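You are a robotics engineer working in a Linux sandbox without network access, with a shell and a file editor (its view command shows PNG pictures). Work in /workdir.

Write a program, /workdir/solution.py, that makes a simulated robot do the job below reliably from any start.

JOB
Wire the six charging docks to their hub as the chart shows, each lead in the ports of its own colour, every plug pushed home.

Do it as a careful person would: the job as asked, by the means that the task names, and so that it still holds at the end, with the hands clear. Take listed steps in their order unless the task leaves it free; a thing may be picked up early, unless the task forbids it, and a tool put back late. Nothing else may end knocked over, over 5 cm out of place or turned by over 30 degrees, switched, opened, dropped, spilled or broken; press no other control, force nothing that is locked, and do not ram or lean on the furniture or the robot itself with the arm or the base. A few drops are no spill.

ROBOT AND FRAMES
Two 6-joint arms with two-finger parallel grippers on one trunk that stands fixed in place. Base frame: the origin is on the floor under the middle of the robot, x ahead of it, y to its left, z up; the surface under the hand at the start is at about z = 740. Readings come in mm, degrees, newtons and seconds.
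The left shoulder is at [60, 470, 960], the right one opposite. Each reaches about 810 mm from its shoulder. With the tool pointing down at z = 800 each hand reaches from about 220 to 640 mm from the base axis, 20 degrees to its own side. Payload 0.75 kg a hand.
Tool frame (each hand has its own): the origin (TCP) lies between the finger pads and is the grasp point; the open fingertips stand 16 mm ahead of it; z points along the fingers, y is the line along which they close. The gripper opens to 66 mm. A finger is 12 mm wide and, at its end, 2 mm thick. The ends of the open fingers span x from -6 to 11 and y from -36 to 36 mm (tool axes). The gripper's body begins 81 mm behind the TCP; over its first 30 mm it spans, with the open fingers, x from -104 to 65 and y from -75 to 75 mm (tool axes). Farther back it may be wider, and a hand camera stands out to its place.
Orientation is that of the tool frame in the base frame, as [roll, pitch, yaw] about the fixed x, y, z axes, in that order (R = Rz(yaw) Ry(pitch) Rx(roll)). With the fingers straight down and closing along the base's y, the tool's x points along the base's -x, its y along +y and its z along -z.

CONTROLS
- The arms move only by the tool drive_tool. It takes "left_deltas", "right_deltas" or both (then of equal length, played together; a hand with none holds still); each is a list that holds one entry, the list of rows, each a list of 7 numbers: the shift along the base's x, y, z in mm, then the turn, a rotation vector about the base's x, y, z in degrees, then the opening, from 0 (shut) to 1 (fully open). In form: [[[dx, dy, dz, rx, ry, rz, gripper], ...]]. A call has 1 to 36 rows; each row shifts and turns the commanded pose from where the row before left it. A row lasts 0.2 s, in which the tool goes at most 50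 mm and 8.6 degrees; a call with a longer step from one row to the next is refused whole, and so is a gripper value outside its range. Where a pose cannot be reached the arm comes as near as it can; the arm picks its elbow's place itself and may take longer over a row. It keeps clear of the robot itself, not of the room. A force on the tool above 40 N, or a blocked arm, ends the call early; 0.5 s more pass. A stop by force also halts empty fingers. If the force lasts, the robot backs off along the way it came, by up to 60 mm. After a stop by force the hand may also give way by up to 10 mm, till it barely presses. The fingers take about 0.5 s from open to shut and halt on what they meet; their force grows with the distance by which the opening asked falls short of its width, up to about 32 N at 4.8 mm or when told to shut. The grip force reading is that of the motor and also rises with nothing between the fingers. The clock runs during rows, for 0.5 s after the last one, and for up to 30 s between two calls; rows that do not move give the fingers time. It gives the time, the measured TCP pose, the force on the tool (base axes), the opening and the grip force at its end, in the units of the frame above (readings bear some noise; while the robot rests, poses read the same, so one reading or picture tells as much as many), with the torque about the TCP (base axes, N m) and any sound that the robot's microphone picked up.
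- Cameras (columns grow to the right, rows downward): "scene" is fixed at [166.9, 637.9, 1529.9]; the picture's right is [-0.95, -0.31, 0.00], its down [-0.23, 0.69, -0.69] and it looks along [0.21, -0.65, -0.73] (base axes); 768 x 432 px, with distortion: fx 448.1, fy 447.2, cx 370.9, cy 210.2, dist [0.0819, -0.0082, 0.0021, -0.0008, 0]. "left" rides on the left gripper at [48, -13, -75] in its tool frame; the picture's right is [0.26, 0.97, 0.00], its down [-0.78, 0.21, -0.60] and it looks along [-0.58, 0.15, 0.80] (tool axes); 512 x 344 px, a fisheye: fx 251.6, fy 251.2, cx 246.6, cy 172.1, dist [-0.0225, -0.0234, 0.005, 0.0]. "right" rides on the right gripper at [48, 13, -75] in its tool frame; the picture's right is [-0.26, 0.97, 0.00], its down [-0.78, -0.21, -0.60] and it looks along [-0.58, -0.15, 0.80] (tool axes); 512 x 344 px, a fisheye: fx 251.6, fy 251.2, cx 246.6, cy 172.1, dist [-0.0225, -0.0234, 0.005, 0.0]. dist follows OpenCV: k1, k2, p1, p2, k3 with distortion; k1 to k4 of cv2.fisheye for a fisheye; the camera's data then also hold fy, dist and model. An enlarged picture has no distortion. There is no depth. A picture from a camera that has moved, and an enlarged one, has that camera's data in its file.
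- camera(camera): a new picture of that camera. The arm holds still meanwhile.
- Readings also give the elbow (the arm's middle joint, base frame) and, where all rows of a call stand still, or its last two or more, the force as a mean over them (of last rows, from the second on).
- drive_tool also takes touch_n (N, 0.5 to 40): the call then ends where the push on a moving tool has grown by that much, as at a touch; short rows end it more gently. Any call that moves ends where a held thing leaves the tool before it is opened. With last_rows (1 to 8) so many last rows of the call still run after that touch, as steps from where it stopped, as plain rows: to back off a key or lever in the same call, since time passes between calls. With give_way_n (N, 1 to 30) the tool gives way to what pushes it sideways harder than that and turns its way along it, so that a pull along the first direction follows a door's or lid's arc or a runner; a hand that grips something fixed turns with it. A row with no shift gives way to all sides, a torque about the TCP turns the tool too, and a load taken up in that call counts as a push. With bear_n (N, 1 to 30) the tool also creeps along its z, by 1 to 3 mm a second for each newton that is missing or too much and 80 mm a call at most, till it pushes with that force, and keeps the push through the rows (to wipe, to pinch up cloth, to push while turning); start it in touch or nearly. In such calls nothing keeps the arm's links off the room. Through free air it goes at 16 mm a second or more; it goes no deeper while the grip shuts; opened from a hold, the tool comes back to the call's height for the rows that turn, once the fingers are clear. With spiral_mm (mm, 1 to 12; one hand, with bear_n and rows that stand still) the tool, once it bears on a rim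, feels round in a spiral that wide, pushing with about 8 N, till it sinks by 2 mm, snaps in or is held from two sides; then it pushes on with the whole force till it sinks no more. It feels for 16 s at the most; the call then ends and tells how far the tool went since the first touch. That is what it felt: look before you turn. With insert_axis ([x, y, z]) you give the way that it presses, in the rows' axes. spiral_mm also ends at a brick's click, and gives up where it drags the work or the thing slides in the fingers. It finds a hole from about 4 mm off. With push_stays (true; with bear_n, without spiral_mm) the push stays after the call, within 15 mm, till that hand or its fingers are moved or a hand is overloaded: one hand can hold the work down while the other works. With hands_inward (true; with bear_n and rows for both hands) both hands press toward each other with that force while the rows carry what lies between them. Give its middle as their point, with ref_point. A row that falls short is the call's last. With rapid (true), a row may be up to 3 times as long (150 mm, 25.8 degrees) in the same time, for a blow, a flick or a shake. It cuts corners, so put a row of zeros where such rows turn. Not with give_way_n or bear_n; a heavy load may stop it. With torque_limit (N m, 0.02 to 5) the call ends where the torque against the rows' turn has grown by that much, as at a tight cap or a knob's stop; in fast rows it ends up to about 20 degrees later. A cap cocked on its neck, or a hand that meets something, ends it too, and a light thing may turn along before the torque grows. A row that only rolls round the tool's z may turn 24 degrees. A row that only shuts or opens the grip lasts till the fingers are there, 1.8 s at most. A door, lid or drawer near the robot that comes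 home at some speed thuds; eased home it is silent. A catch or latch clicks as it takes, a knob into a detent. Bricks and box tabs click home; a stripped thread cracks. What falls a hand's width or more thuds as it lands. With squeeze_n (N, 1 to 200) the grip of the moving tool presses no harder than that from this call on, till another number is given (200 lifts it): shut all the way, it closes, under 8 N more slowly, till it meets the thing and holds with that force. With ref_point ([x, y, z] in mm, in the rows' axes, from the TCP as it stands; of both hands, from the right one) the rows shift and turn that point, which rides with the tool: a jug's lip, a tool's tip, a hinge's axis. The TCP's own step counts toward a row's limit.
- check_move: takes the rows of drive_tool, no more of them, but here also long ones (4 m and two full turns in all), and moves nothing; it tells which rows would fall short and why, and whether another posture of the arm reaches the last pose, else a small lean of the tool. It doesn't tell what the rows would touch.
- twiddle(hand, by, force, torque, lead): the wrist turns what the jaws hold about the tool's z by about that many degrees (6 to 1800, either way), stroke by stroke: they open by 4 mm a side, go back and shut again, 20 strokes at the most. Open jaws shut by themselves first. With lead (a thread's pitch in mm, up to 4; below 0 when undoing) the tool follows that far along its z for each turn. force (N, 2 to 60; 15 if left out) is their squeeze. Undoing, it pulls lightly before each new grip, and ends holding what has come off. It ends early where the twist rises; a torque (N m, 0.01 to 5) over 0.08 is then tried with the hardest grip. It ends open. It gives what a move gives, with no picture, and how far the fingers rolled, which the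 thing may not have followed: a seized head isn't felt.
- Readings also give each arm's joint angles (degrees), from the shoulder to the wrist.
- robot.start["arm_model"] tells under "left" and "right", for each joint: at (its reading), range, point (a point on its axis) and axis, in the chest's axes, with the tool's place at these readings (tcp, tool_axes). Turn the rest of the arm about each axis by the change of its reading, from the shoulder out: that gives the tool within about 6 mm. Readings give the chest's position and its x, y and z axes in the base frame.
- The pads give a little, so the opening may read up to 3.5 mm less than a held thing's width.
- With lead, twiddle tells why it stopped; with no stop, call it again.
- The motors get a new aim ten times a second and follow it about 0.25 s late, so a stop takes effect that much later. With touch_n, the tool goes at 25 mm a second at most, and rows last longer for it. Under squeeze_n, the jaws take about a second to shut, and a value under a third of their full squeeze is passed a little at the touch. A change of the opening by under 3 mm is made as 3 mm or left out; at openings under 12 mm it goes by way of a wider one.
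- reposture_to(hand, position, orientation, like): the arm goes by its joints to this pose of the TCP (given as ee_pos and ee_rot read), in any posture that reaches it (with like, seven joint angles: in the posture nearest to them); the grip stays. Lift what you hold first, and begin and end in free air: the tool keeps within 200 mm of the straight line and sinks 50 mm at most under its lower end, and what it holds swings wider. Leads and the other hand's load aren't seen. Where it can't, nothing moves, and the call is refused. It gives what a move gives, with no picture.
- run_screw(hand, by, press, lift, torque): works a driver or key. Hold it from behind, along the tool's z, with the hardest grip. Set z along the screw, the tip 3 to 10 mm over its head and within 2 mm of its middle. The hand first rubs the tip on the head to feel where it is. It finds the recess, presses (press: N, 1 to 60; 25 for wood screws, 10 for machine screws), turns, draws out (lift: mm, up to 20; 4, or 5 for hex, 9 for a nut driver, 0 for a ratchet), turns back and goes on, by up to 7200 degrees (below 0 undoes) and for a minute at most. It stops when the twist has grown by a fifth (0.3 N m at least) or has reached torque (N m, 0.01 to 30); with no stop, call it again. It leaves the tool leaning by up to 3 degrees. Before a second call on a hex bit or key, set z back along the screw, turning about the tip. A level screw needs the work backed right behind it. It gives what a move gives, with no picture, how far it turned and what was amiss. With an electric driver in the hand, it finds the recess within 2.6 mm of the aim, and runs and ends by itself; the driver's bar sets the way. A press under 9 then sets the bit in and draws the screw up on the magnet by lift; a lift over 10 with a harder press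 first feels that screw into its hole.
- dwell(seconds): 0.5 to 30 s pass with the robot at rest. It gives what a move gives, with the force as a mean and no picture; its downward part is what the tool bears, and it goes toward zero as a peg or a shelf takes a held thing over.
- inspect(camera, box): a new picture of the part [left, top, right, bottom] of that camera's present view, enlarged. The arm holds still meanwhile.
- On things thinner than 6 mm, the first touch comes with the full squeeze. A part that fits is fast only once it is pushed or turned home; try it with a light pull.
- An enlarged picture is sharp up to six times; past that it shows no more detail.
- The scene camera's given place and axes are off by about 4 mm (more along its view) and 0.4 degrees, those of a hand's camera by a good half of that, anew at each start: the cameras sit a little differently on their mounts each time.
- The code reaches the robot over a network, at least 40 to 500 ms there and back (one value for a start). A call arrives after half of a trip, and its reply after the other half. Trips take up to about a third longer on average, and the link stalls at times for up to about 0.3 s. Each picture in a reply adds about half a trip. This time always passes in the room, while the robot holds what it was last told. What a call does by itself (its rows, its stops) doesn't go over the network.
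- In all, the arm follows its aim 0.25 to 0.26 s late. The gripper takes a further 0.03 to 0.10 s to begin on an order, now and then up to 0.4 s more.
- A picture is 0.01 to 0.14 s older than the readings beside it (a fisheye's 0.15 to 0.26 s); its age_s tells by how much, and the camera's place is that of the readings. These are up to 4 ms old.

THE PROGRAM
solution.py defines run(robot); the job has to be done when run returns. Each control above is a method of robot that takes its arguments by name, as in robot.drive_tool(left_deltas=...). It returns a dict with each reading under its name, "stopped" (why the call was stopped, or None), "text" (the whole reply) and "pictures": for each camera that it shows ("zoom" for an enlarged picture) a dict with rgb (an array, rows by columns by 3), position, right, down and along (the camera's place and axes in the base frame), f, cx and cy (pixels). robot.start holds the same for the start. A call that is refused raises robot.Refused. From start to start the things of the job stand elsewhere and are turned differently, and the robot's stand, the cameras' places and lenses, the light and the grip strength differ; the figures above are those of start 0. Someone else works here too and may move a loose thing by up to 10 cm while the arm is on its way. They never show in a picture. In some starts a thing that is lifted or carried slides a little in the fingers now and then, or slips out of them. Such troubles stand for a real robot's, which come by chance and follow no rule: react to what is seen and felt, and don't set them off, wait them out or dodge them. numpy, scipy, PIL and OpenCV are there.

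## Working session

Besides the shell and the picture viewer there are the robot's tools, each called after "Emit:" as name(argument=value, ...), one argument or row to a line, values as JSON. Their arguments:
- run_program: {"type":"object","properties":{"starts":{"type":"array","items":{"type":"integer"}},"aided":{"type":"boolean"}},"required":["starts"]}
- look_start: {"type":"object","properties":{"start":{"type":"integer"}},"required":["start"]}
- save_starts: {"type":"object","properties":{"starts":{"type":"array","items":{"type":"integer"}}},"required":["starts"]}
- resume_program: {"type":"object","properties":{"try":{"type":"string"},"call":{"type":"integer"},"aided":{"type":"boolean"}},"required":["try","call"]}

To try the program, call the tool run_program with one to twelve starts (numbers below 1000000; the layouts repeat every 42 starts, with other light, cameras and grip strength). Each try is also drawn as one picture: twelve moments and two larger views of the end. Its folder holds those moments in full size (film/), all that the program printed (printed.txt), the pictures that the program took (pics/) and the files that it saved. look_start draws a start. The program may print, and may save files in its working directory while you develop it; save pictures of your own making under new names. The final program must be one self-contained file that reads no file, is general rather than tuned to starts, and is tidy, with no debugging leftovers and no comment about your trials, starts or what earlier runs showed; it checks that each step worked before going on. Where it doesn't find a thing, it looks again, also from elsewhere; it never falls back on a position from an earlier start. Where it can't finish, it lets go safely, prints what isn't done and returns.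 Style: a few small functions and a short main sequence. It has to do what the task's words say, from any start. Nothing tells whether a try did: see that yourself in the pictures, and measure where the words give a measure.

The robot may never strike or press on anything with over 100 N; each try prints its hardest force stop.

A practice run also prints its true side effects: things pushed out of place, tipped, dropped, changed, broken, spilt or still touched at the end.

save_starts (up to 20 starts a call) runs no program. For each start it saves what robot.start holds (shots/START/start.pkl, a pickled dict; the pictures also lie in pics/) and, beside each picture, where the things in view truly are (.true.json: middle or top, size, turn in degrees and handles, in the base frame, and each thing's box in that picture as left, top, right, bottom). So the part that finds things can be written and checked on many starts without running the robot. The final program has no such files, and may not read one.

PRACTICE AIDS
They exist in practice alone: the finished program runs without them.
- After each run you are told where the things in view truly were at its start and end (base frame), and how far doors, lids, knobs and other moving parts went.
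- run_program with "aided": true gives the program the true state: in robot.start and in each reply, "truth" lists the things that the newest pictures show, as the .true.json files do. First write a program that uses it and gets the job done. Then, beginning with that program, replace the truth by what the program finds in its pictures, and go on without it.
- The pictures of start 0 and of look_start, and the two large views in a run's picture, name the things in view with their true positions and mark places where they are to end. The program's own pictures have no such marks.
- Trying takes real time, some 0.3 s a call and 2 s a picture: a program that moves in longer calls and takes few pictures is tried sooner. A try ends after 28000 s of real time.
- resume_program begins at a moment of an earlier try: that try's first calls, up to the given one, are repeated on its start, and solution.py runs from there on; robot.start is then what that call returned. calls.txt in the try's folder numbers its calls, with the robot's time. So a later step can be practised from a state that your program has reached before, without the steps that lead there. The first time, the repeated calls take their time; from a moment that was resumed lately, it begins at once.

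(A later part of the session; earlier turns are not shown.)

Emit:
run_program(
  starts=[40,41,42,45,51,52,56,61,63,64,67,70],
  aided=false,
)

```text
start 40: the program ran to its end; ended at 885 s after 640 calls; force stops 0; side effects: none; picture: runs/040_start40/film.png
truly, at the start (base frame, mm): blue lead middle [467.0, 277.0, 742.0]; flat blue plug middle [428.0, 112.0, 746.0], turned 163.0 degrees; round blue plug middle [528.0, 436.0, 746.0], turned -17.0 degrees; yellow lead middle [382.0, 222.0, 742.0]; flat yellow plug middle [359.0, 54.0, 746.0], turned 172.0 degrees; round yellow plug middle [405.0, 390.0, 746.0], turned -8.0 degrees; red lead middle [505.0, 150.0, 742.0]; flat red plug middle [505.0, -20.0, 746.0], turned -180.0 degrees; round red plug middle [505.0, 319.0, 746.0], turned 0.0 degrees; green lead middle [444.0, -183.0, 742.0]; flat green plug middle [387.0, -24.0, 746.0], turned 20.0 degrees; round green plug middle [503.0, -343.0, 746.0], turned -160.0 degrees; purple lead middle [414.0, -292.0, 742.0]; flat purple plug middle [357.0, -133.0, 746.0], turned 19.0 degrees; round purple plug middle [470.0, -452.0, 746.0], turned -161.0 degrees; orange lead middle [406.0, -266.0, 743.0]
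truly, at the end (base frame, mm): blue lead middle [470.0, 173.0, 758.0]; round blue plug middle [538.0, 295.0, 770.0], turned -90.0 degrees; yellow lead middle [465.0, 93.0, 758.0]; round yellow plug middle [538.0, 210.0, 770.0], turned -90.0 degrees; red lead middle [446.0, 74.0, 752.0]; green lead middle [459.0, -138.0, 753.0]; flat green plug middle [538.0, -68.0, 770.0], turned -90.0 degrees; round green plug middle [538.0, -225.0, 770.0], turned -90.0 degrees; purple lead middle [451.0, -228.0, 754.0]; flat purple plug middle [537.0, -140.0, 770.0], turned -90.0 degrees; round purple plug middle [538.0, -310.0, 770.0], turned -90.0 degrees; orange lead middle [486.0, -255.0, 757.0]; flat orange plug middle [537.0, -104.0, 770.0], turned -89.0 degrees; round orange plug middle [538.0, -394.0, 770.0], turned -92.0 degrees; lighted hand mirror middle [645.0, -395.0, 822.0], turned -90.0 degrees; lint remover middle [646.0, -310.0, 813.0], turned -90.0 degrees
All twelve plugs are home.

start 41: the program ran to its end; ended at 947 s after 645 calls; force stops 0; side effects: none; picture: runs/040_start41/film.png
truly, at the start (base frame, mm): blue lead middle [346.0, 297.0, 743.0]; flat blue plug middle [407.0, 139.0, 746.0], turned -164.0 degrees; round blue plug middle [312.0, 464.0, 746.0], turned 16.0 degrees; yellow lead middle [248.0, 294.0, 742.0]; flat yellow plug middle [265.0, 125.0, 746.0], turned -174.0 degrees; round yellow plug middle [231.0, 462.0, 746.0], turned 6.0 degrees; red lead middle [359.0, 211.0, 742.0]; flat red plug middle [369.0, 41.0, 746.0], turned -177.0 degrees; round red plug middle [349.0, 380.0, 746.0], turned 3.0 degrees; green lead middle [427.0, -273.0, 742.0]; flat green plug middle [426.0, -104.0, 746.0], turned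 0.0 degrees; round green plug middle [428.0, -443.0, 746.0], turned -180.0 degrees; purple lead middle [246.0, -127.0, 742.0]; flat purple plug middle [216.0, 40.0, 746.0], turned 10.0 degrees; round purple plug middle [277.0, -294.0, 746.0], turned -170.0 degrees; orange lead middle [329.0, -114.0, 742.0]
truly, at the end (base frame, mm): blue lead middle [370.0, 223.0, 755.0]; flat blue plug middle [437.0, 90.0, 770.0], turned -91.0 degrees; round blue plug middle [438.0, 345.0, 770.0], turned -89.0 degrees; yellow lead middle [365.0, 142.0, 760.0]; flat yellow plug middle [437.0, 19.0, 770.0], turned -91.0 degrees; round yellow plug middle [438.0, 260.0, 770.0], turned -90.0 degrees; red lead middle [347.0, 126.0, 753.0]; flat red plug middle [437.0, 54.0, 770.0], turned -90.0 degrees; round red plug middle [438.0, 175.0, 770.0], turned -90.0 degrees; green lead middle [349.0, -107.0, 753.0]; flat green plug middle [437.0, -18.0, 770.0], turned -90.0 degrees; round green plug middle [438.0, -175.0, 770.0], turned -90.0 degrees; purple lead middle [351.0, -174.0, 757.0]; flat purple plug middle [437.0, -90.0, 770.0], turned -90.0 degrees; round purple plug middle [438.0, -260.0, 770.0], turned -90.0 degrees; orange lead middle [383.0, -206.0, 763.0]
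All twelve plugs are home.

start 42: the program ran to its end; ended at 1220 s after 756 calls; force stops 0; side effects: none; picture: runs/040_start42/film.png
truly, at the start (base frame, mm): blue lead middle [448.0, 197.0, 744.0]; flat blue plug middle [431.0, 30.0, 746.0], turned 179.0 degrees; round blue plug middle [472.0, 364.0, 746.0], turned -9.0 degrees; yellow lead middle [314.0, 100.0, 742.0]; flat yellow plug middle [314.0, -70.0, 746.0], turned -180.0 degrees; round yellow plug middle [314.0, 269.0, 746.0], turned 0.0 degrees; red lead middle [468.0, 130.0, 744.0]; flat red plug middle [450.0, -40.0, 746.0], turned 175.0 degrees; round red plug middle [483.0, 298.0, 746.0], turned -6.0 degrees; green lead middle [470.0, -379.0, 742.0]; flat green plug middle [450.0, -212.0, 746.0], turned 12.0 degrees; round green plug middle [520.0, -544.0, 746.0], turned -168.0 degrees; purple lead middle [409.0, -411.0, 742.0]; flat purple plug middle [354.0, -251.0, 746.0], turned 19.0 degrees; round purple plug middle [465.0, -572.0, 746.0], turned -161.0 degrees; orange lead middle [450.0, -276.0, 743.0]
truly, at the end (base frame, mm): blue lead middle [463.0, 122.0, 760.0]; flat blue plug middle [537.0, -10.0, 771.0], turned -91.0 degrees; round blue plug middle [538.0, 245.0, 770.0], turned -90.0 degrees; yellow lead middle [464.0, 43.0, 764.0]; flat yellow plug middle [537.0, -82.0, 770.0], turned -91.0 degrees; round yellow plug middle [538.0, 160.0, 770.0], turned -90.0 degrees; red lead middle [460.0, 61.0, 756.0]; flat red plug middle [537.0, -46.0, 770.0], turned -91.0 degrees; round red plug middle [538.0, 75.0, 770.0], turned -90.0 degrees; green lead middle [448.0, -211.0, 752.0]; flat green plug middle [537.0, -118.0, 770.0], turned -90.0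 degrees; round green plug middle [538.0, -275.0, 770.0], turned -90.0 degrees; purple lead middle [450.0, -278.0, 755.0]; flat purple plug middle [537.0, -190.0, 770.0], turned -90.0 degrees; round purple plug middle [538.0, -360.0, 770.0], turned -90.0 degrees; orange lead middle [489.0, -307.0, 759.0]
All twelve plugs are home.

start 45: the program ran to its end; ended at 816 s after 618 calls; force stops 0; side effects: none; picture: runs/040_start45/film.png
truly, at the start (base frame, mm): blue lead middle [368.0, 132.0, 742.0]; flat blue plug middle [358.0, -37.0, 746.0], turned 177.0 degrees; round blue plug middle [377.0, 301.0, 746.0], turned -3.0 degrees; yellow lead middle [292.0, 167.0, 742.0]; flat yellow plug middle [318.0, -1.0, 746.0], turned -171.0 degrees; round yellow plug middle [267.0, 335.0, 746.0], turned 9.0 degrees; red lead middle [410.0, 144.0, 742.0]; flat red plug middle [410.0, -26.0, 746.0], turned -180.0 degrees; round red plug middle [409.0, 314.0, 746.0], turned 0.0 degrees; green lead middle [450.0, -276.0, 742.0]; flat green plug middle [458.0, -107.0, 746.0], turned -2.0 degrees; round green plug middle [443.0, -446.0, 746.0], turned 178.0 degrees; purple lead middle [276.0, -183.0, 742.0]; flat purple plug middle [261.0, -15.0, 746.0], turned 5.0 degrees; round purple plug middle [291.0, -353.0, 746.0], turned -175.0 degrees; orange lead middle [404.0, -370.0, 742.0]
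truly, at the end (base frame, mm): blue lead middle [413.0, 169.0, 755.0]; flat blue plug middle [487.0, 41.0, 770.0], turned -92.0 degrees; round blue plug middle [487.0, 295.0, 770.0], turned -90.0 degrees; yellow lead middle [416.0, 92.0, 760.0]; flat yellow plug middle [487.0, -32.0, 770.0], turned -91.0 degrees; round yellow plug middle [488.0, 210.0, 770.0], turned -90.0 degrees; red lead middle [417.0, 70.0, 751.0]; flat red plug middle [487.0, 4.0, 770.0], turned -90.0 degrees; round red plug middle [488.0, 125.0, 770.0], turned -90.0 degrees; green lead middle [398.0, -157.0, 752.0]; flat green plug middle [487.0, -68.0, 770.0], turned -90.0 degrees; round green plug middle [488.0, -225.0, 770.0], turned -90.0 degrees; purple lead middle [401.0, -224.0, 756.0]; flat purple plug middle [487.0, -140.0, 770.0], turned -90.0 degrees; round purple plug middle [488.0, -310.0, 770.0], turned -90.0 degrees; orange lead middle [432.0, -256.0, 763.0]
All twelve plugs are home.

start 51: the program ran to its end; ended at 935 s after 643 calls; force stops 1, the hardest at 56 N; side effects: none; picture: runs/040_start51/film.png
truly, at the start (base frame, mm): blue lead middle [418.0, 132.0, 742.0]; flat blue plug middle [363.0, -29.0, 746.0], turned 161.0 degrees; round blue plug middle [473.0, 292.0, 746.0], turned -19.0 degrees; yellow lead middle [268.0, 37.0, 742.0]; flat yellow plug middle [275.0, -133.0, 746.0], turned -178.0 degrees; round yellow plug middle [260.0, 206.0, 746.0], turned 2.0 degrees; red lead middle [431.0, 132.0, 742.0]; flat red plug middle [433.0, -38.0, 746.0], turned -179.0 degrees; round red plug middle [429.0, 301.0, 746.0], turned 1.0 degrees; green lead middle [433.0, -286.0, 742.0]; flat green plug middle [438.0, -117.0, 746.0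], turned -1.0 degrees; round green plug middle [429.0, -456.0, 746.0], turned 178.0 degrees; purple lead middle [309.0, -288.0, 742.0]; flat purple plug middle [313.0, -120.0, 746.0], turned -1.0 degrees; round purple plug middle [304.0, -459.0, 746.0], turned 179.0 degrees; orange lead middle [388.0, -423.0, 742.0]
truly, at the end (base frame, mm): blue lead middle [430.0, 72.0, 752.0]; flat blue plug middle [487.0, -60.0, 771.0], turned -89.0 degrees; round blue plug middle [488.0, 195.0, 770.0], turned -90.0 degrees; yellow lead middle [416.0, -8.0, 760.0]; flat yellow plug middle [487.0, -132.0, 770.0], turned -91.0 degrees; round yellow plug middle [488.0, 110.0, 770.0], turned -90.0 degrees; red lead middle [395.0, -29.0, 751.0]; flat red plug middle [487.0, -96.0, 769.0], turned -90.0 degrees; round red plug middle [487.0, 25.0, 770.0], turned -91.0 degrees; green lead middle [403.0, -261.0, 758.0]; flat green plug middle [487.0, -168.0, 770.0], turned -90.0 degrees; purple lead middle [418.0, -305.0, 751.0]; flat purple plug middle [487.0, -240.0, 770.0], turned -90.0 degrees; round purple plug middle [488.0, -410.0, 770.0], turned -90.0 degrees; orange lead middle [449.0, -357.0, 764.0]; flat orange plug middle [487.0, -204.0, 770.0], turned -89.0 degrees
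All twelve plugs are home.

start 52: the program ran to its end; ended at 932 s after 594 calls; force stops 0; side effects: none; picture: runs/040_start52/film.png
truly, at the start (base frame, mm): blue lead middle [210.0, -39.0, 742.0]; flat blue plug middle [210.0, -209.0, 746.0], turned 180.0 degrees; round blue plug middle [211.0, 130.0, 746.0], turned 0.0 degrees; yellow lead middle [282.0, 54.0, 742.0]; flat yellow plug middle [324.0, -110.0, 746.0], turned -166.0 degrees; round yellow plug middle [239.0, 218.0, 746.0], turned 14.0 degrees; red lead middle [330.0, 34.0, 742.0]; flat red plug middle [379.0, -129.0, 746.0], turned -163.0 degrees; round red plug middle [281.0, 196.0, 746.0], turned 17.0 degrees; green lead middle [394.0, -382.0, 742.0]; flat green plug middle [420.0, -215.0, 746.0], turned -9.0 degrees; round green plug middle [368.0, -551.0, 746.0], turned 171.0 degrees; purple lead middle [259.0, -359.0, 742.0]; flat purple plug middle [274.0, -190.0, 746.0], turned -5.0 degrees; round purple plug middle [245.0, -528.0, 746.0], turned 175.0 degrees; orange lead middle [308.0, -387.0, 742.0]
truly, at the end (base frame, mm): blue lead middle [369.0, 71.0, 761.0]; flat blue plug middle [437.0, -60.0, 770.0], turned -91.0 degrees; round blue plug middle [438.0, 195.0, 770.0], turned -90.0 degrees; yellow lead middle [366.0, -8.0, 759.0]; flat yellow plug middle [437.0, -131.0, 770.0], turned -92.0 degrees; round yellow plug middle [438.0, 110.0, 770.0], turned -90.0 degrees; red lead middle [346.0, -32.0, 753.0]; flat red plug middle [437.0, -96.0, 770.0], turned -90.0 degrees; round red plug middle [438.0, 25.0, 770.0], turned -90.0 degrees; green lead middle [350.0, -250.0, 753.0]; flat green plug middle [437.0, -168.0, 770.0], turned -90.0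 degrees; round green plug middle [438.0, -325.0, 770.0], turned -90.0 degrees; purple lead middle [351.0, -326.0, 755.0]; flat purple plug middle [437.0, -240.0, 770.0], turned -90.0 degrees; round purple plug middle [438.0, -410.0, 770.0], turned -90.0 degrees; orange lead middle [385.0, -356.0, 760.0]
All twelve plugs are home.

start 56: the program ran to its end; ended at 877 s after 636 calls; force stops 0; side effects: none; picture: runs/040_start56/film.png
truly, at the start (base frame, mm): blue lead middle [356.0, 97.0, 742.0]; flat blue plug middle [357.0, -73.0, 746.0], turned -180.0 degrees; round blue plug middle [355.0, 267.0, 746.0], turned 0.0 degrees; yellow lead middle [287.0, 151.0, 742.0]; flat yellow plug middle [260.0, -17.0, 746.0], turned 171.0 degrees; round yellow plug middle [313.0, 318.0, 746.0], turned -9.0 degrees; red lead middle [445.0, 152.0, 742.0]; flat red plug middle [432.0, -17.0, 746.0], turned 175.0 degrees; round red plug middle [458.0, 321.0, 746.0], turned -5.0 degrees; green lead middle [419.0, -262.0, 742.0]; flat green plug middle [427.0, -92.0, 746.0], turned -2.0 degrees; round green plug middle [412.0, -432.0, 746.0], turned -180.0 degrees; purple lead middle [276.0, -349.0, 742.0]; flat purple plug middle [272.0, -180.0, 746.0], turned 2.0 degrees; round purple plug middle [281.0, -519.0, 746.0], turned -178.0 degrees; orange lead middle [436.0, -340.0, 743.0]
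truly, at the end (base frame, mm): blue lead middle [421.0, 122.0, 758.0]; flat blue plug middle [487.0, -10.0, 770.0], turned -91.0 degrees; round blue plug middle [488.0, 245.0, 770.0], turned -90.0 degrees; yellow lead middle [415.0, 42.0, 758.0]; flat yellow plug middle [487.0, -82.0, 770.0], turned -91.0 degrees; round yellow plug middle [488.0, 160.0, 770.0], turned -91.0 degrees; red lead middle [396.0, 20.0, 752.0]; flat red plug middle [487.0, -46.0, 770.0], turned -89.0 degrees; round red plug middle [488.0, 75.0, 770.0], turned -90.0 degrees; green lead middle [414.0, -208.0, 763.0]; flat green plug middle [487.0, -118.0, 770.0], turned -90.0 degrees; round green plug middle [488.0, -275.0, 770.0], turned -90.0 degrees; purple lead middle [399.0, -276.0, 759.0]; flat purple plug middle [487.0, -190.0, 770.0], turned -90.0 degrees; round purple plug middle [488.0, -360.0, 770.0], turned -90.0 degrees; orange lead middle [432.0, -303.0, 762.0]
All twelve plugs are home.

start 61: the program ran to its end; ended at 1120 s after 688 calls; force stops 0; side effects: none; picture: runs/040_start61/film.png
truly, at the start (base frame, mm): blue lead middle [525.0, 236.0, 742.0]; flat blue plug middle [520.0, 66.0, 746.0], turned 179.0 degrees; round blue plug middle [528.0, 405.0, 746.0], turned -1.0 degrees; yellow lead middle [329.0, 113.0, 742.0]; flat yellow plug middle [330.0, -57.0, 746.0], turned -180.0 degrees; round yellow plug middle [328.0, 282.0, 746.0], turned 0.0 degrees; red lead middle [472.0, 122.0, 742.0]; flat red plug middle [498.0, -46.0, 746.0], turned -171.0 degrees; round red plug middle [445.0, 289.0, 746.0], turned 9.0 degrees; green lead middle [544.0, -399.0, 744.0]; flat green plug middle [509.0, -223.0, 746.0], turned 22.0 degrees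; round green plug middle [638.0, -537.0, 746.0], turned -158.0 degrees; purple lead middle [427.0, -252.0, 743.0]; flat purple plug middle [436.0, -84.0, 746.0], turned 0.0 degrees; round purple plug middle [436.0, -423.0, 746.0], turned -180.0 degrees; orange lead middle [449.0, -336.0, 742.0]
truly, at the end (base frame, mm): blue lead middle [471.0, 122.0, 755.0]; round blue plug middle [538.0, 245.0, 770.0], turned -90.0 degrees; yellow lead middle [466.0, 42.0, 759.0]; round yellow plug middle [538.0, 160.0, 770.0], turned -90.0 degrees; red lead middle [447.0, 13.0, 753.0]; flat red plug middle [537.0, -46.0, 770.0], turned -90.0 degrees; round red plug middle [538.0, 75.0, 770.0], turned -90.0 degrees; green lead middle [450.0, -226.0, 752.0]; purple lead middle [451.0, -276.0, 758.0]; round purple plug middle [538.0, -360.0, 770.0], turned -90.0 degrees; orange lead middle [486.0, -306.0, 759.0]; round orange plug middle [538.0, -445.0, 770.0], turned -90.0 degrees; lighted hand mirror middle [645.0, -445.0, 822.0], turned -90.0 degrees; lint remover middle [645.0, -360.0, 813.0], turned -90.0 degrees; cordless flosser middle [645.0, 245.0, 839.0], turned -90.0 degrees
All twelve plugs are home.

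start 63: the program ran to its end; ended at 931 s after 610 calls; force stops 0; side effects: none; picture: runs/040_start63/film.png
truly, at the start (base frame, mm): blue lead middle [372.0, 102.0, 742.0]; flat blue plug middle [365.0, -67.0, 746.0], turned 178.0 degrees; round blue plug middle [378.0, 272.0, 746.0], turned -2.0 degrees; yellow lead middle [294.0, 139.0, 742.0]; flat yellow plug middle [326.0, -28.0, 746.0], turned -169.0 degrees; round yellow plug middle [261.0, 305.0, 746.0], turned 11.0 degrees; red lead middle [465.0, 144.0, 742.0]; flat red plug middle [459.0, -26.0, 746.0], turned 178.0 degrees; round red plug middle [471.0, 313.0, 746.0], turned -2.0 degrees; green lead middle [475.0, -401.0, 742.0]; flat green plug middle [443.0, -233.0, 746.0], turned 18.0 degrees; round green plug middle [548.0, -556.0, 746.0], turned -162.0 degrees; purple lead middle [379.0, -268.0, 744.0]; flat purple plug middle [417.0, -107.0, 746.0], turned -16.0 degrees; round purple plug middle [327.0, -426.0, 747.0], turned 153.0 degrees; orange lead middle [351.0, -349.0, 743.0]
truly, at the end (base frame, mm): blue lead middle [420.0, 118.0, 755.0]; flat blue plug middle [487.0, -10.0, 770.0], turned -91.0 degrees; round blue plug middle [488.0, 245.0, 770.0], turned -90.0 degrees; yellow lead middle [415.0, 43.0, 761.0]; flat yellow plug middle [487.0, -82.0, 770.0], turned -91.0 degrees; round yellow plug middle [488.0, 160.0, 770.0], turned -91.0 degrees; red lead middle [401.0, 38.0, 753.0]; flat red plug middle [487.0, -46.0, 770.0], turned -89.0 degrees; round red plug middle [488.0, 75.0, 770.0], turned -91.0 degrees; green lead middle [401.0, -222.0, 755.0]; flat green plug middle [487.0, -118.0, 770.0], turned -90.0 degrees; round green plug middle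 [488.0, -275.0, 770.0], turned -90.0 degrees; purple lead middle [409.0, -273.0, 762.0]; flat purple plug middle [487.0, -190.0, 770.0], turned -90.0 degrees; round purple plug middle [488.0, -360.0, 770.0], turned -90.0 degrees; orange lead middle [424.0, -303.0, 766.0]
All twelve plugs are home.

start 64: the program ran to its end; ended at 819 s after 580 calls; force stops 0; side effects: none; picture: runs/040_start64/film.png
truly, at the start (base frame, mm): blue lead middle [360.0, 110.0, 742.0]; flat blue plug middle [380.0, -59.0, 746.0], turned -173.0 degrees; round blue plug middle [340.0, 278.0, 746.0], turned 7.0 degrees; yellow lead middle [294.0, 147.0, 742.0]; flat yellow plug middle [324.0, -21.0, 746.0], turned -170.0 degrees; round yellow plug middle [263.0, 313.0, 746.0], turned 10.0 degrees; red lead middle [444.0, 85.0, 742.0]; flat red plug middle [449.0, -85.0, 746.0], turned -178.0 degrees; round red plug middle [439.0, 254.0, 746.0], turned 2.0 degrees; green lead middle [473.0, -365.0, 743.0]; flat green plug middle [434.0, -208.0, 746.0], turned 8.0 degrees; round green plug middle [488.0, -539.0, 746.0], turned -170.0 degrees; purple lead middle [286.0, -325.0, 742.0]; flat purple plug middle [313.0, -158.0, 746.0], turned -9.0 degrees; round purple plug middle [258.0, -493.0, 746.0], turned 171.0 degrees; orange lead middle [435.0, -294.0, 742.0]
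truly, at the end (base frame, mm): blue lead middle [420.0, 116.0, 754.0]; flat blue plug middle [487.0, -10.0, 770.0], turned -90.0 degrees; round blue plug middle [488.0, 245.0, 770.0], turned -89.0 degrees; yellow lead middle [415.0, 42.0, 760.0]; flat yellow plug middle [487.0, -82.0, 769.0], turned -91.0 degrees; round yellow plug middle [488.0, 160.0, 770.0], turned -90.0 degrees; red lead middle [402.0, 29.0, 753.0]; flat red plug middle [487.0, -46.0, 770.0], turned -89.0 degrees; round red plug middle [488.0, 75.0, 770.0], turned -91.0 degrees; green lead middle [398.0, -192.0, 753.0]; flat green plug middle [487.0, -118.0, 770.0], turned -90.0 degrees; round green plug middle [488.0, -275.0, 770.0], turned -90.0 degrees; purple lead middle [401.0, -276.0, 756.0]; flat purple plug middle [487.0, -190.0, 770.0], turned -90.0 degrees; round purple plug middle [488.0, -360.0, 770.0], turned -90.0 degrees; orange lead middle [441.0, -307.0, 758.0]
All twelve plugs are home.

start 67: the program ran to its end; ended at 908 s after 604 calls; force stops 0; side effects: none; picture: runs/040_start67/film.png
truly, at the start (base frame, mm): blue lead middle [473.0, 247.0, 742.0]; flat blue plug middle [465.0, 73.0, 746.0], turned 173.0 degrees; round blue plug middle [507.0, 410.0, 746.0], turned -7.0 degrees; yellow lead middle [348.0, 217.0, 742.0]; flat yellow plug middle [314.0, 51.0, 746.0], turned 169.0 degrees; round yellow plug middle [382.0, 383.0, 746.0], turned -12.0 degrees; red lead middle [449.0, 71.0, 742.0]; flat red plug middle [465.0, -98.0, 746.0], turned -179.0 degrees; round red plug middle [458.0, 241.0, 746.0], turned 1.0 degrees; green lead middle [413.0, -192.0, 742.0]; flat green plug middle [391.0, -25.0, 746.0], turned 8.0 degrees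; round green plug middle [436.0, -361.0, 746.0], turned -172.0 degrees; purple lead middle [348.0, -353.0, 742.0]; flat purple plug middle [315.0, -187.0, 746.0], turned 11.0 degrees; round purple plug middle [380.0, -520.0, 746.0], turned -169.0 degrees; orange lead middle [319.0, -233.0, 743.0]
truly, at the end (base frame, mm): blue lead middle [415.0, 181.0, 756.0]; flat blue plug middle [487.0, 40.0, 770.0], turned -91.0 degrees; round blue plug middle [487.0, 295.0, 770.0], turned -89.0 degrees; yellow lead middle [416.0, 93.0, 760.0]; flat yellow plug middle [487.0, -32.0, 770.0], turned -91.0 degrees; round yellow plug middle [488.0, 210.0, 770.0], turned -91.0 degrees; red lead middle [396.0, 66.0, 753.0]; flat red plug middle [487.0, 4.0, 770.0], turned -90.0 degrees; round red plug middle [487.0, 125.0, 770.0], turned -91.0 degrees; green lead middle [399.0, -149.0, 753.0]; flat green plug middle [487.0, -68.0, 770.0], turned -90.0 degrees; round green plug middle [488.0, -225.0, 770.0], turned -90.0 degrees; purple lead middle [401.0, -227.0, 756.0]; flat purple plug middle [487.0, -140.0, 770.0], turned -90.0 degrees; round purple plug middle [488.0, -310.0, 770.0], turned -90.0 degrees; orange lead middle [423.0, -260.0, 760.0]
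All twelve plugs are home.

start 70: the program ran to its end; ended at 837 s after 615 calls; force stops 1, the hardest at 40 N; side effects: none; picture: runs/040_start70/film.png
truly, at the start (base frame, mm): blue lead middle [377.0, 147.0, 742.0]; flat blue plug middle [380.0, -23.0, 746.0], turned -179.0 degrees; round blue plug middle [374.0, 316.0, 746.0], turned 1.0 degrees; yellow lead middle [328.0, 264.0, 742.0]; flat yellow plug middle [289.0, 99.0, 746.0], turned 165.0 degrees; round yellow plug middle [374.0, 427.0, 746.0], turned -15.0 degrees; red lead middle [436.0, 179.0, 742.0]; flat red plug middle [429.0, 10.0, 746.0], turned 178.0 degrees; round red plug middle [444.0, 348.0, 746.0], turned -3.0 degrees; green lead middle [463.0, -264.0, 742.0]; flat green plug middle [443.0, -96.0, 746.0], turned 7.0 degrees; purple lead middle [262.0, -289.0, 742.0]; flat purple plug middle [257.0, -120.0, 746.0], turned 2.0 degrees; round purple plug middle [266.0, -459.0, 746.0], turned -178.0 degrees; orange lead middle [352.0, -195.0, 742.0]; flat orange plug middle [314.0, -30.0, 746.0], turned 13.0 degrees
truly, at the end (base frame, mm): blue lead middle [421.0, 172.0, 758.0]; flat blue plug middle [487.0, 40.0, 769.0], turned -91.0 degrees; round blue plug middle [488.0, 295.0, 770.0], turned -90.0 degrees; yellow lead middle [415.0, 92.0, 757.0]; flat yellow plug middle [487.0, -31.0, 769.0], turned -91.0 degrees; round yellow plug middle [488.0, 210.0, 770.0], turned -90.0 degrees; red lead middle [396.0, 71.0, 751.0]; flat red plug middle [487.0, 4.0, 770.0], turned -89.0 degrees; round red plug middle [488.0, 125.0, 770.0], turned -90.0 degrees; green lead middle [399.0, -151.0, 753.0]; flat green plug middle [487.0, -68.0, 770.0], turned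 -90.0 degrees; round green plug middle [488.0, -225.0, 770.0], turned -90.0 degrees; purple lead middle [401.0, -226.0, 757.0]; flat purple plug middle [487.0, -140.0, 770.0], turned -90.0 degrees; round purple plug middle [488.0, -310.0, 771.0], turned -90.0 degrees; orange lead middle [432.0, -256.0, 763.0]
All twelve plugs are home.
```

View /workdir/runs/040_start40/film.png

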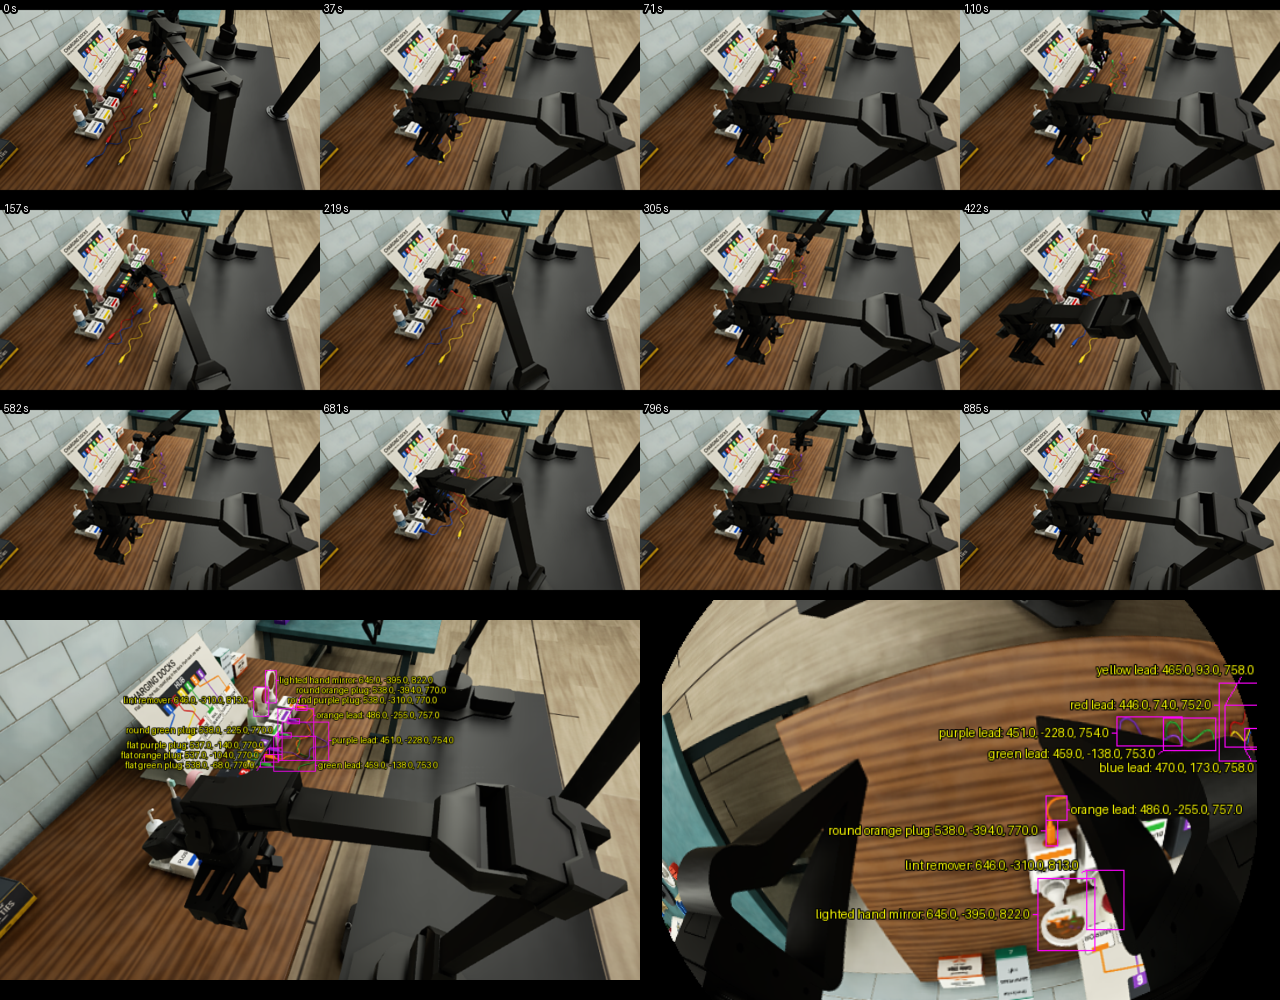

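```bash
cd /workdir; ls runs/040_start51 runs/040_start51/film; for s in 51 70; do echo == $s; grep -n -i -E "stop|force" runs/040_start$s/calls.txt | cut -c1-260 | head; done; head -5 runs/040_start51/calls.txt | cut -c1-250
```

```text
runs/040_start51:
calls.txt
film
film.png
pics
printed.txt
solution.py

runs/040_start51/film:
00_0s.png
01_36s.png
02_70s.png
03_106s.png
04_150s.png
05_208s.png
06_324s.png
07_446s.png
08_583s.png
09_684s.png
10_801s.png
11_935s.png
== 51
== 70
1 1.9 s reposture_to
2 3.2 s dwell
3 4.8 s reposture_to
4 6.0 s dwell
5 8.3 s reposture_to
```

```bash
cd /workdir && cat > lastpass.py <<'EOF'
import cv2, glob, sys, numpy as np
run=sys.argv[1]; starts=sys.argv[3:]; rows=[]
for s in starts:
    fs=sorted(glob.glob(f'runs/{run}_start{s}/pics/*.png'),key=lambda f:int(f.split('/')[-1].split('_')[0]))[-12:]
    row=np.hstack([cv2.resize(cv2.imread(f),(160,160),interpolation=cv2.INTER_AREA) for f in fs])
    cv2.putText(row,s,(2,18),0,0.7,(255,255,255),2); rows.append(row)
cv2.imwrite(sys.argv[2],np.vstack(rows))
EOF
python3 lastpass.py 040 v/lp1.png 40 41 42 45 51 52; python3 lastpass.py 040 v/lp2.png 56 61 63 64 67 70; ls runs/040_start51/pics | head -8; cut -d' ' -f4- runs/040_start51/calls.txt | sort | uniq -c | sort -rn | head -20
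```

```text
000_left.json
000_left.png
000_right.json
000_right.png
000_scene.json
000_scene.png
008_left.json
008_left.png
    248 drive_tool
    122 reposture_to
    122 dwell
    112 inspect
     39 camera
```

View /workdir/v/lp1.png

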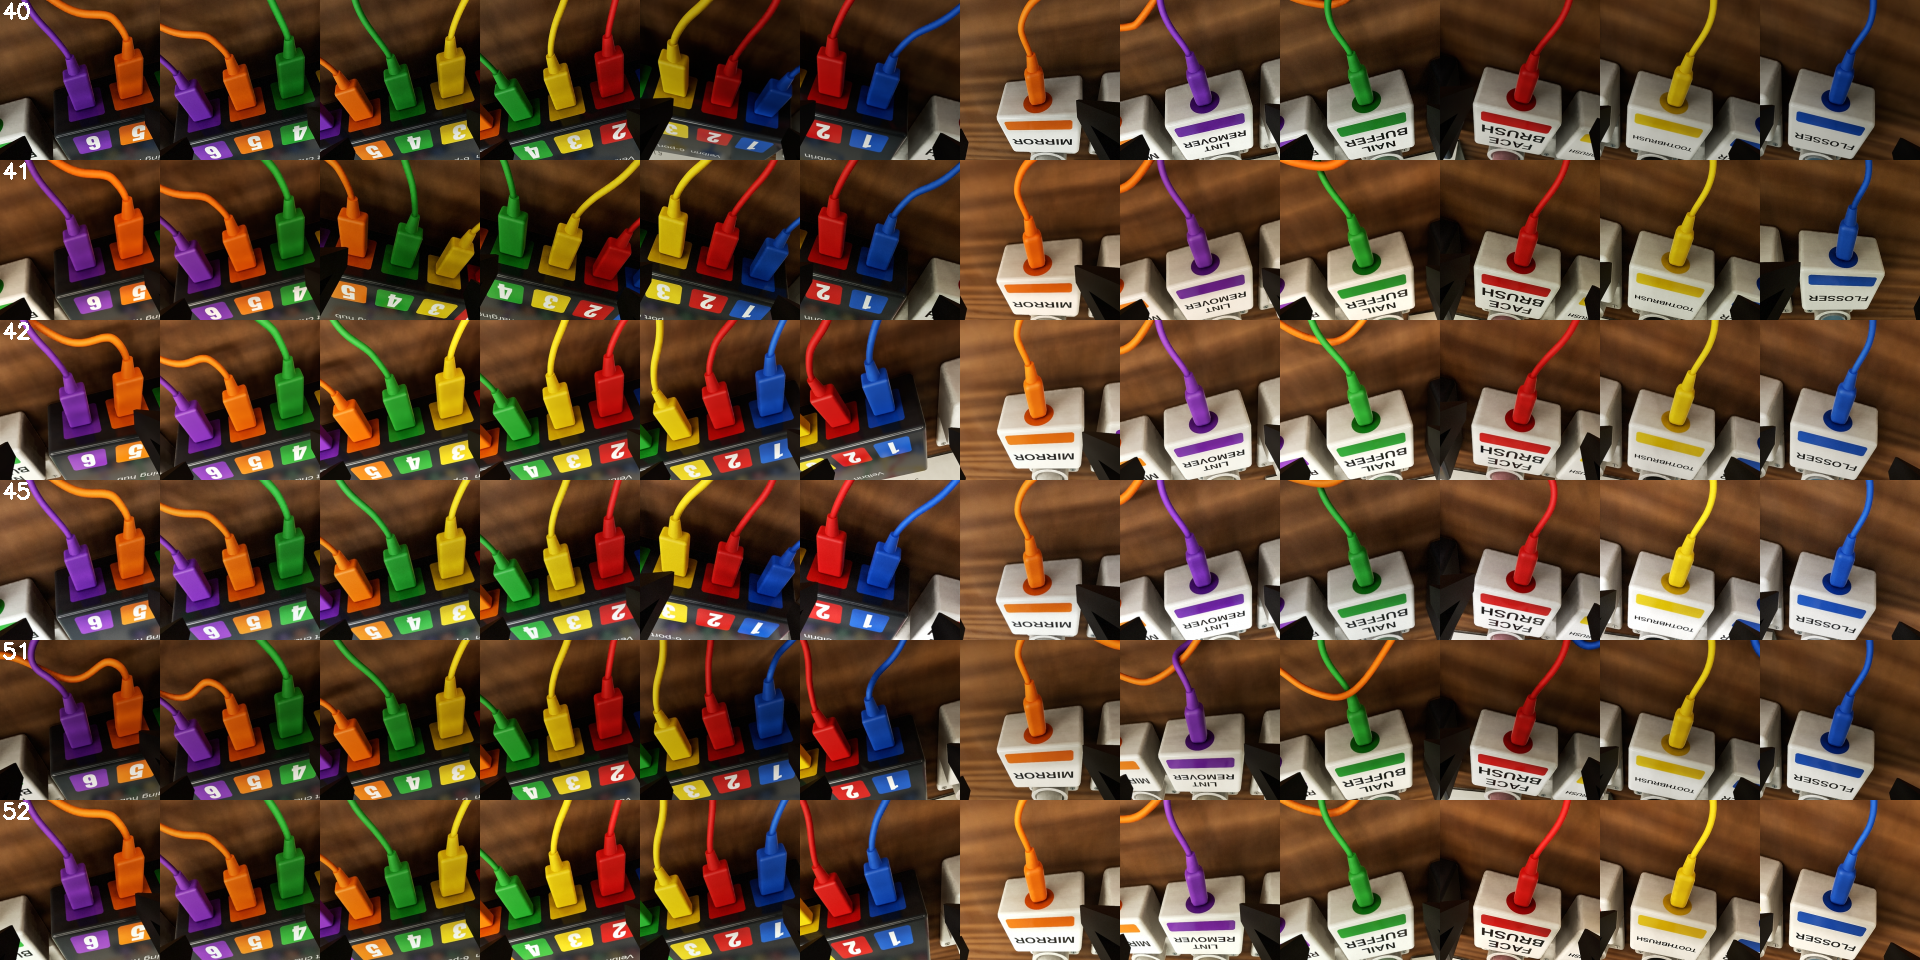

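View /workdir/v/lp2.png

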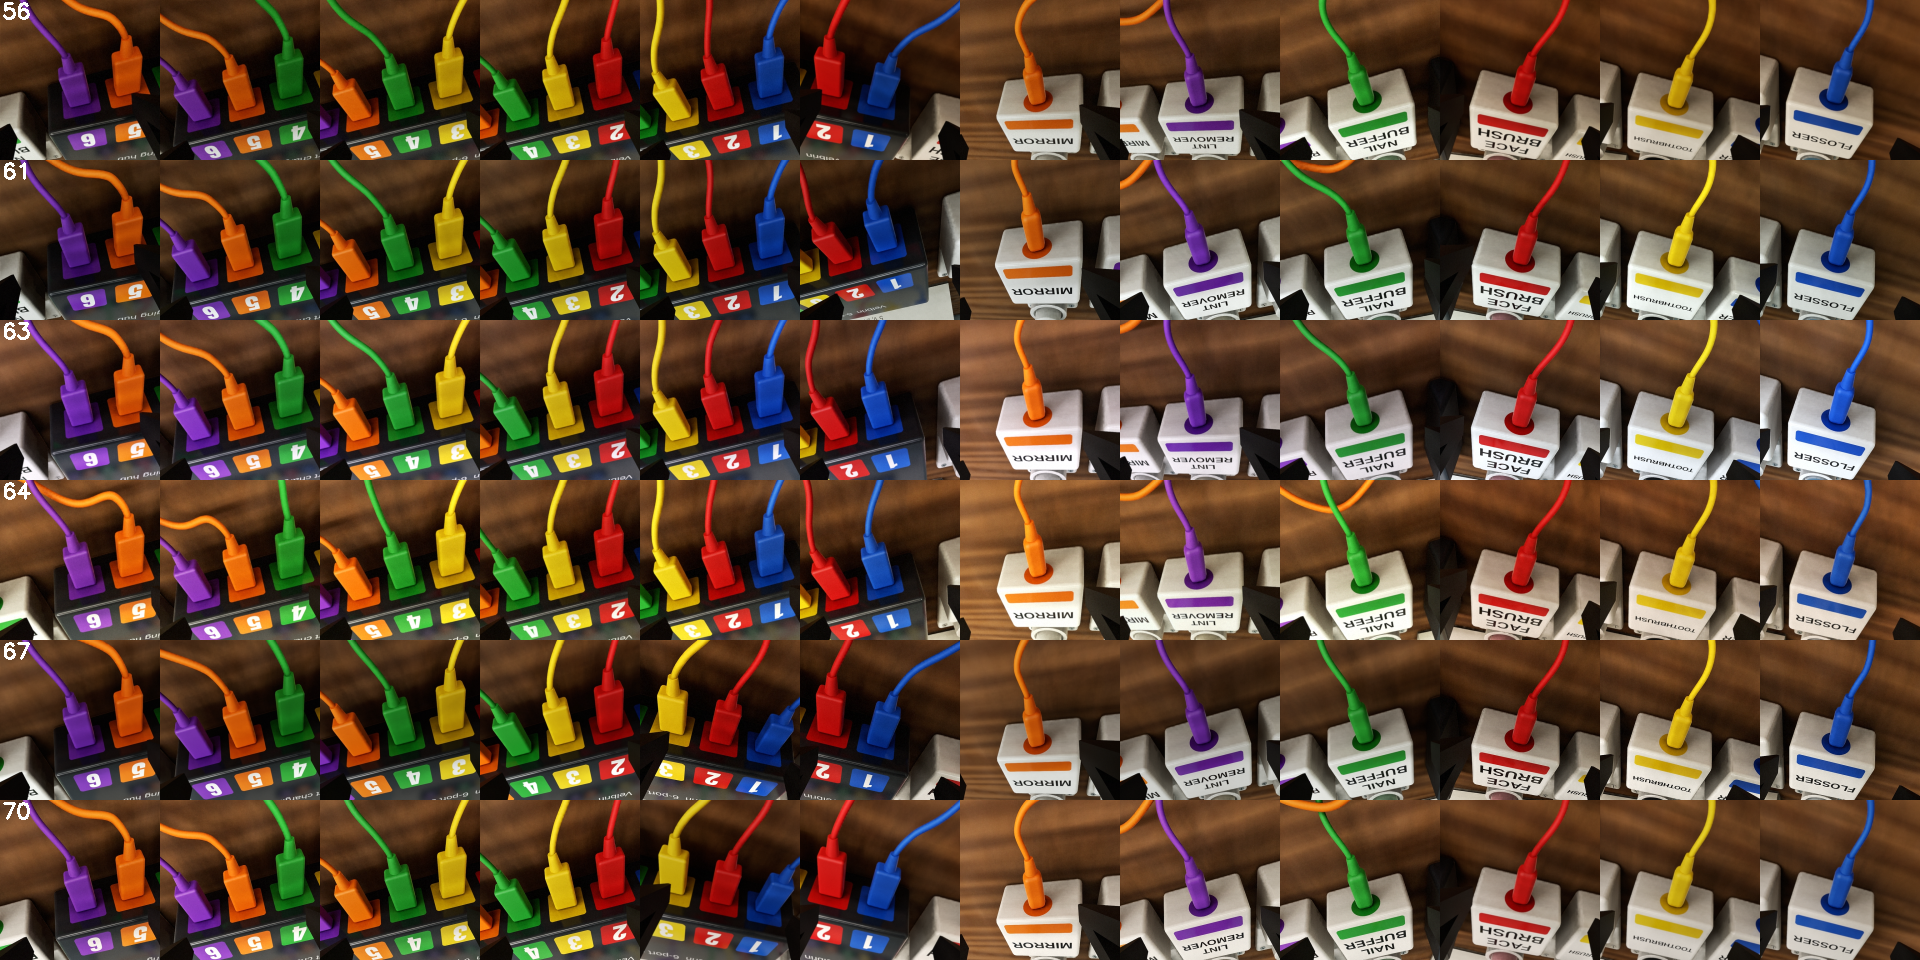

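```bash
cd /workdir; cat runs/040_start51/pics/008_left.json | head -c 700; echo; for s in 51 70; do python3 - <<EOF
import re
L=[l.split() for l in open('runs/040_start$s/calls.txt')]
c={'drive_tool':'d','reposture_to':'R','dwell':'','inspect':'i','camera':'C'}
out=''
for n,t,_,k in L:
    out+= (f' [{n}]' if k in('inspect',) else '')+c[k]
print($s,out)
EOF
done
```

```text
{"position": [229.5, 66.8, 1027.4], "right": [-0.2135, 0.9692, -0.1231], "down": [0.304, 0.1856, 0.9344], "along": [0.9285, 0.162, -0.3342], "f": 251.6, "cx": 246.6, "cy": 172.1, "fy": 251.2, "dist": [-0.0225, -0.0234, 0.005, 0.0], "model": "fisheye", "age_s": 0.235}
51 RRRCR [10]iR [13]iR [16]iR [19]iRRCR [27]iR [30]iR [33]iR [36]iR [39]iRC [43]iRC [47]iRCRC [54]iRC [58]iRC [62]iRCRC [69]iRC [73]i [74]i [75]iRRC [81]i [82]i [83]iRRC [89]iRRd [95]idddddd [102]iRR [107]id [109]idddddddddRd [122]iRCRC [129]iRd [133]idddddd [140]iR [143]id [145]idddddddddddRd [160]iRC [164]iRRd [170]idddddd [177]iRdddRRC [188]iRd [192]idddddd [199]iR [202]id [204]iddddddddddRd [218]iRRdCRCRC [231]iRd [235]idddd [240]iR [243]id [245]iddddddddddRd [259]iRRCRC [268]iRd [272]idddd [277]iR [280]id [282]iddddddddddRd [296]iRRCRCRC [308]iRRd [314]idddddd [321]iR [324]id [326]iddddddddddRd [340]iRRC [346]iRd [350]iddddd [356]iRR [361]id [363]iddddddddddRd [377]iRCRC [384]iRCRCRC [394]iRd [398]idddddd [405]iR [408]id [410]idddddddddddddRd [427]iRCRC [434]iRd [438]idddddd [445]iRRdddRdC [457]iRd [461]idddddd [468]iR [471]id [473]iddddddddddRd [487]iRCRC [494]iRd [498]idddddd [505]iRR [510]id [512]iddddddddddRd [526]iRC [530]iRd [534]idddddd [541]iR [544]id [546]iddddddddddRd [560]iRRCRC [569]iRd [573]idddddd [580]iRR [585]id [587]iddddddddddRd [601]iRR [606]iR [609]iR [612]iR [615]iR [618]iR [621]iR [624]iR [627]iR [630]iRR [635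]iR [638]iR [641]iR
70 RRRCR [10]iR [13]iR [16]iR [19]iR [22]iRRCR [30]iR [33]iR [36]iR [39]iR [42]iRRC [48]iRC [52]iRRCRRC [63]iRRC [69]iRC [73]iRCRC [80]iRC [84]iRC [88]i [89]i [90]iRRC [96]i [97]i [98]iRRC [104]iRRd [110]idddddd [117]iRR [122]id [124]idddddddddRd [137]iRCRC [144]iRRd [150]iddddd [156]iR [159]id [161]iddddddddddRd [175]iRRC [181]iRd [185]idddd [190]iRR [195]id [197]iddddddddddRd [211]iRCRC [218]iRd [222]iddddd [228]iR [231]id [233]idddddddddRd [246]iRRC [252]iRRd [258]idddddd [265]iRR [270]id [272]iddddddddddRd [286]iRC [290]iRd [294]idddddd [301]iR [304]id [306]iddddddddddRd [320]iRRC [326]iRd [330]idddddd [337]iRR [342]id [344]iddddddd [352]id [354]iddddddddddRd [368]iRCRC [375]iRd [379]idddddd [386]iR [389]id [391]iddddddddddRd [405]iRRC [411]iRd [415]idddddd [422]iRR [427]id [429]idddddddddRR [443]idddddddddddddddRd [462]iRRdC [469]iRd [473]idddddd [480]iR [483]id [485]iddddddddddRd [499]iRRC [505]iRd [509]idddddd [516]iRR [521]id [523]iddddddddddRd [537]iRC [541]iRd [545]idddddd [552]iR [555]id [557]iddddddddddRd [571]iR [574]iR [577]iR [580]iR [583]iRR [588]iR [591]iRR [596]iR [599]iR [602]iRR [607]iR [610]iR [613]iR
```

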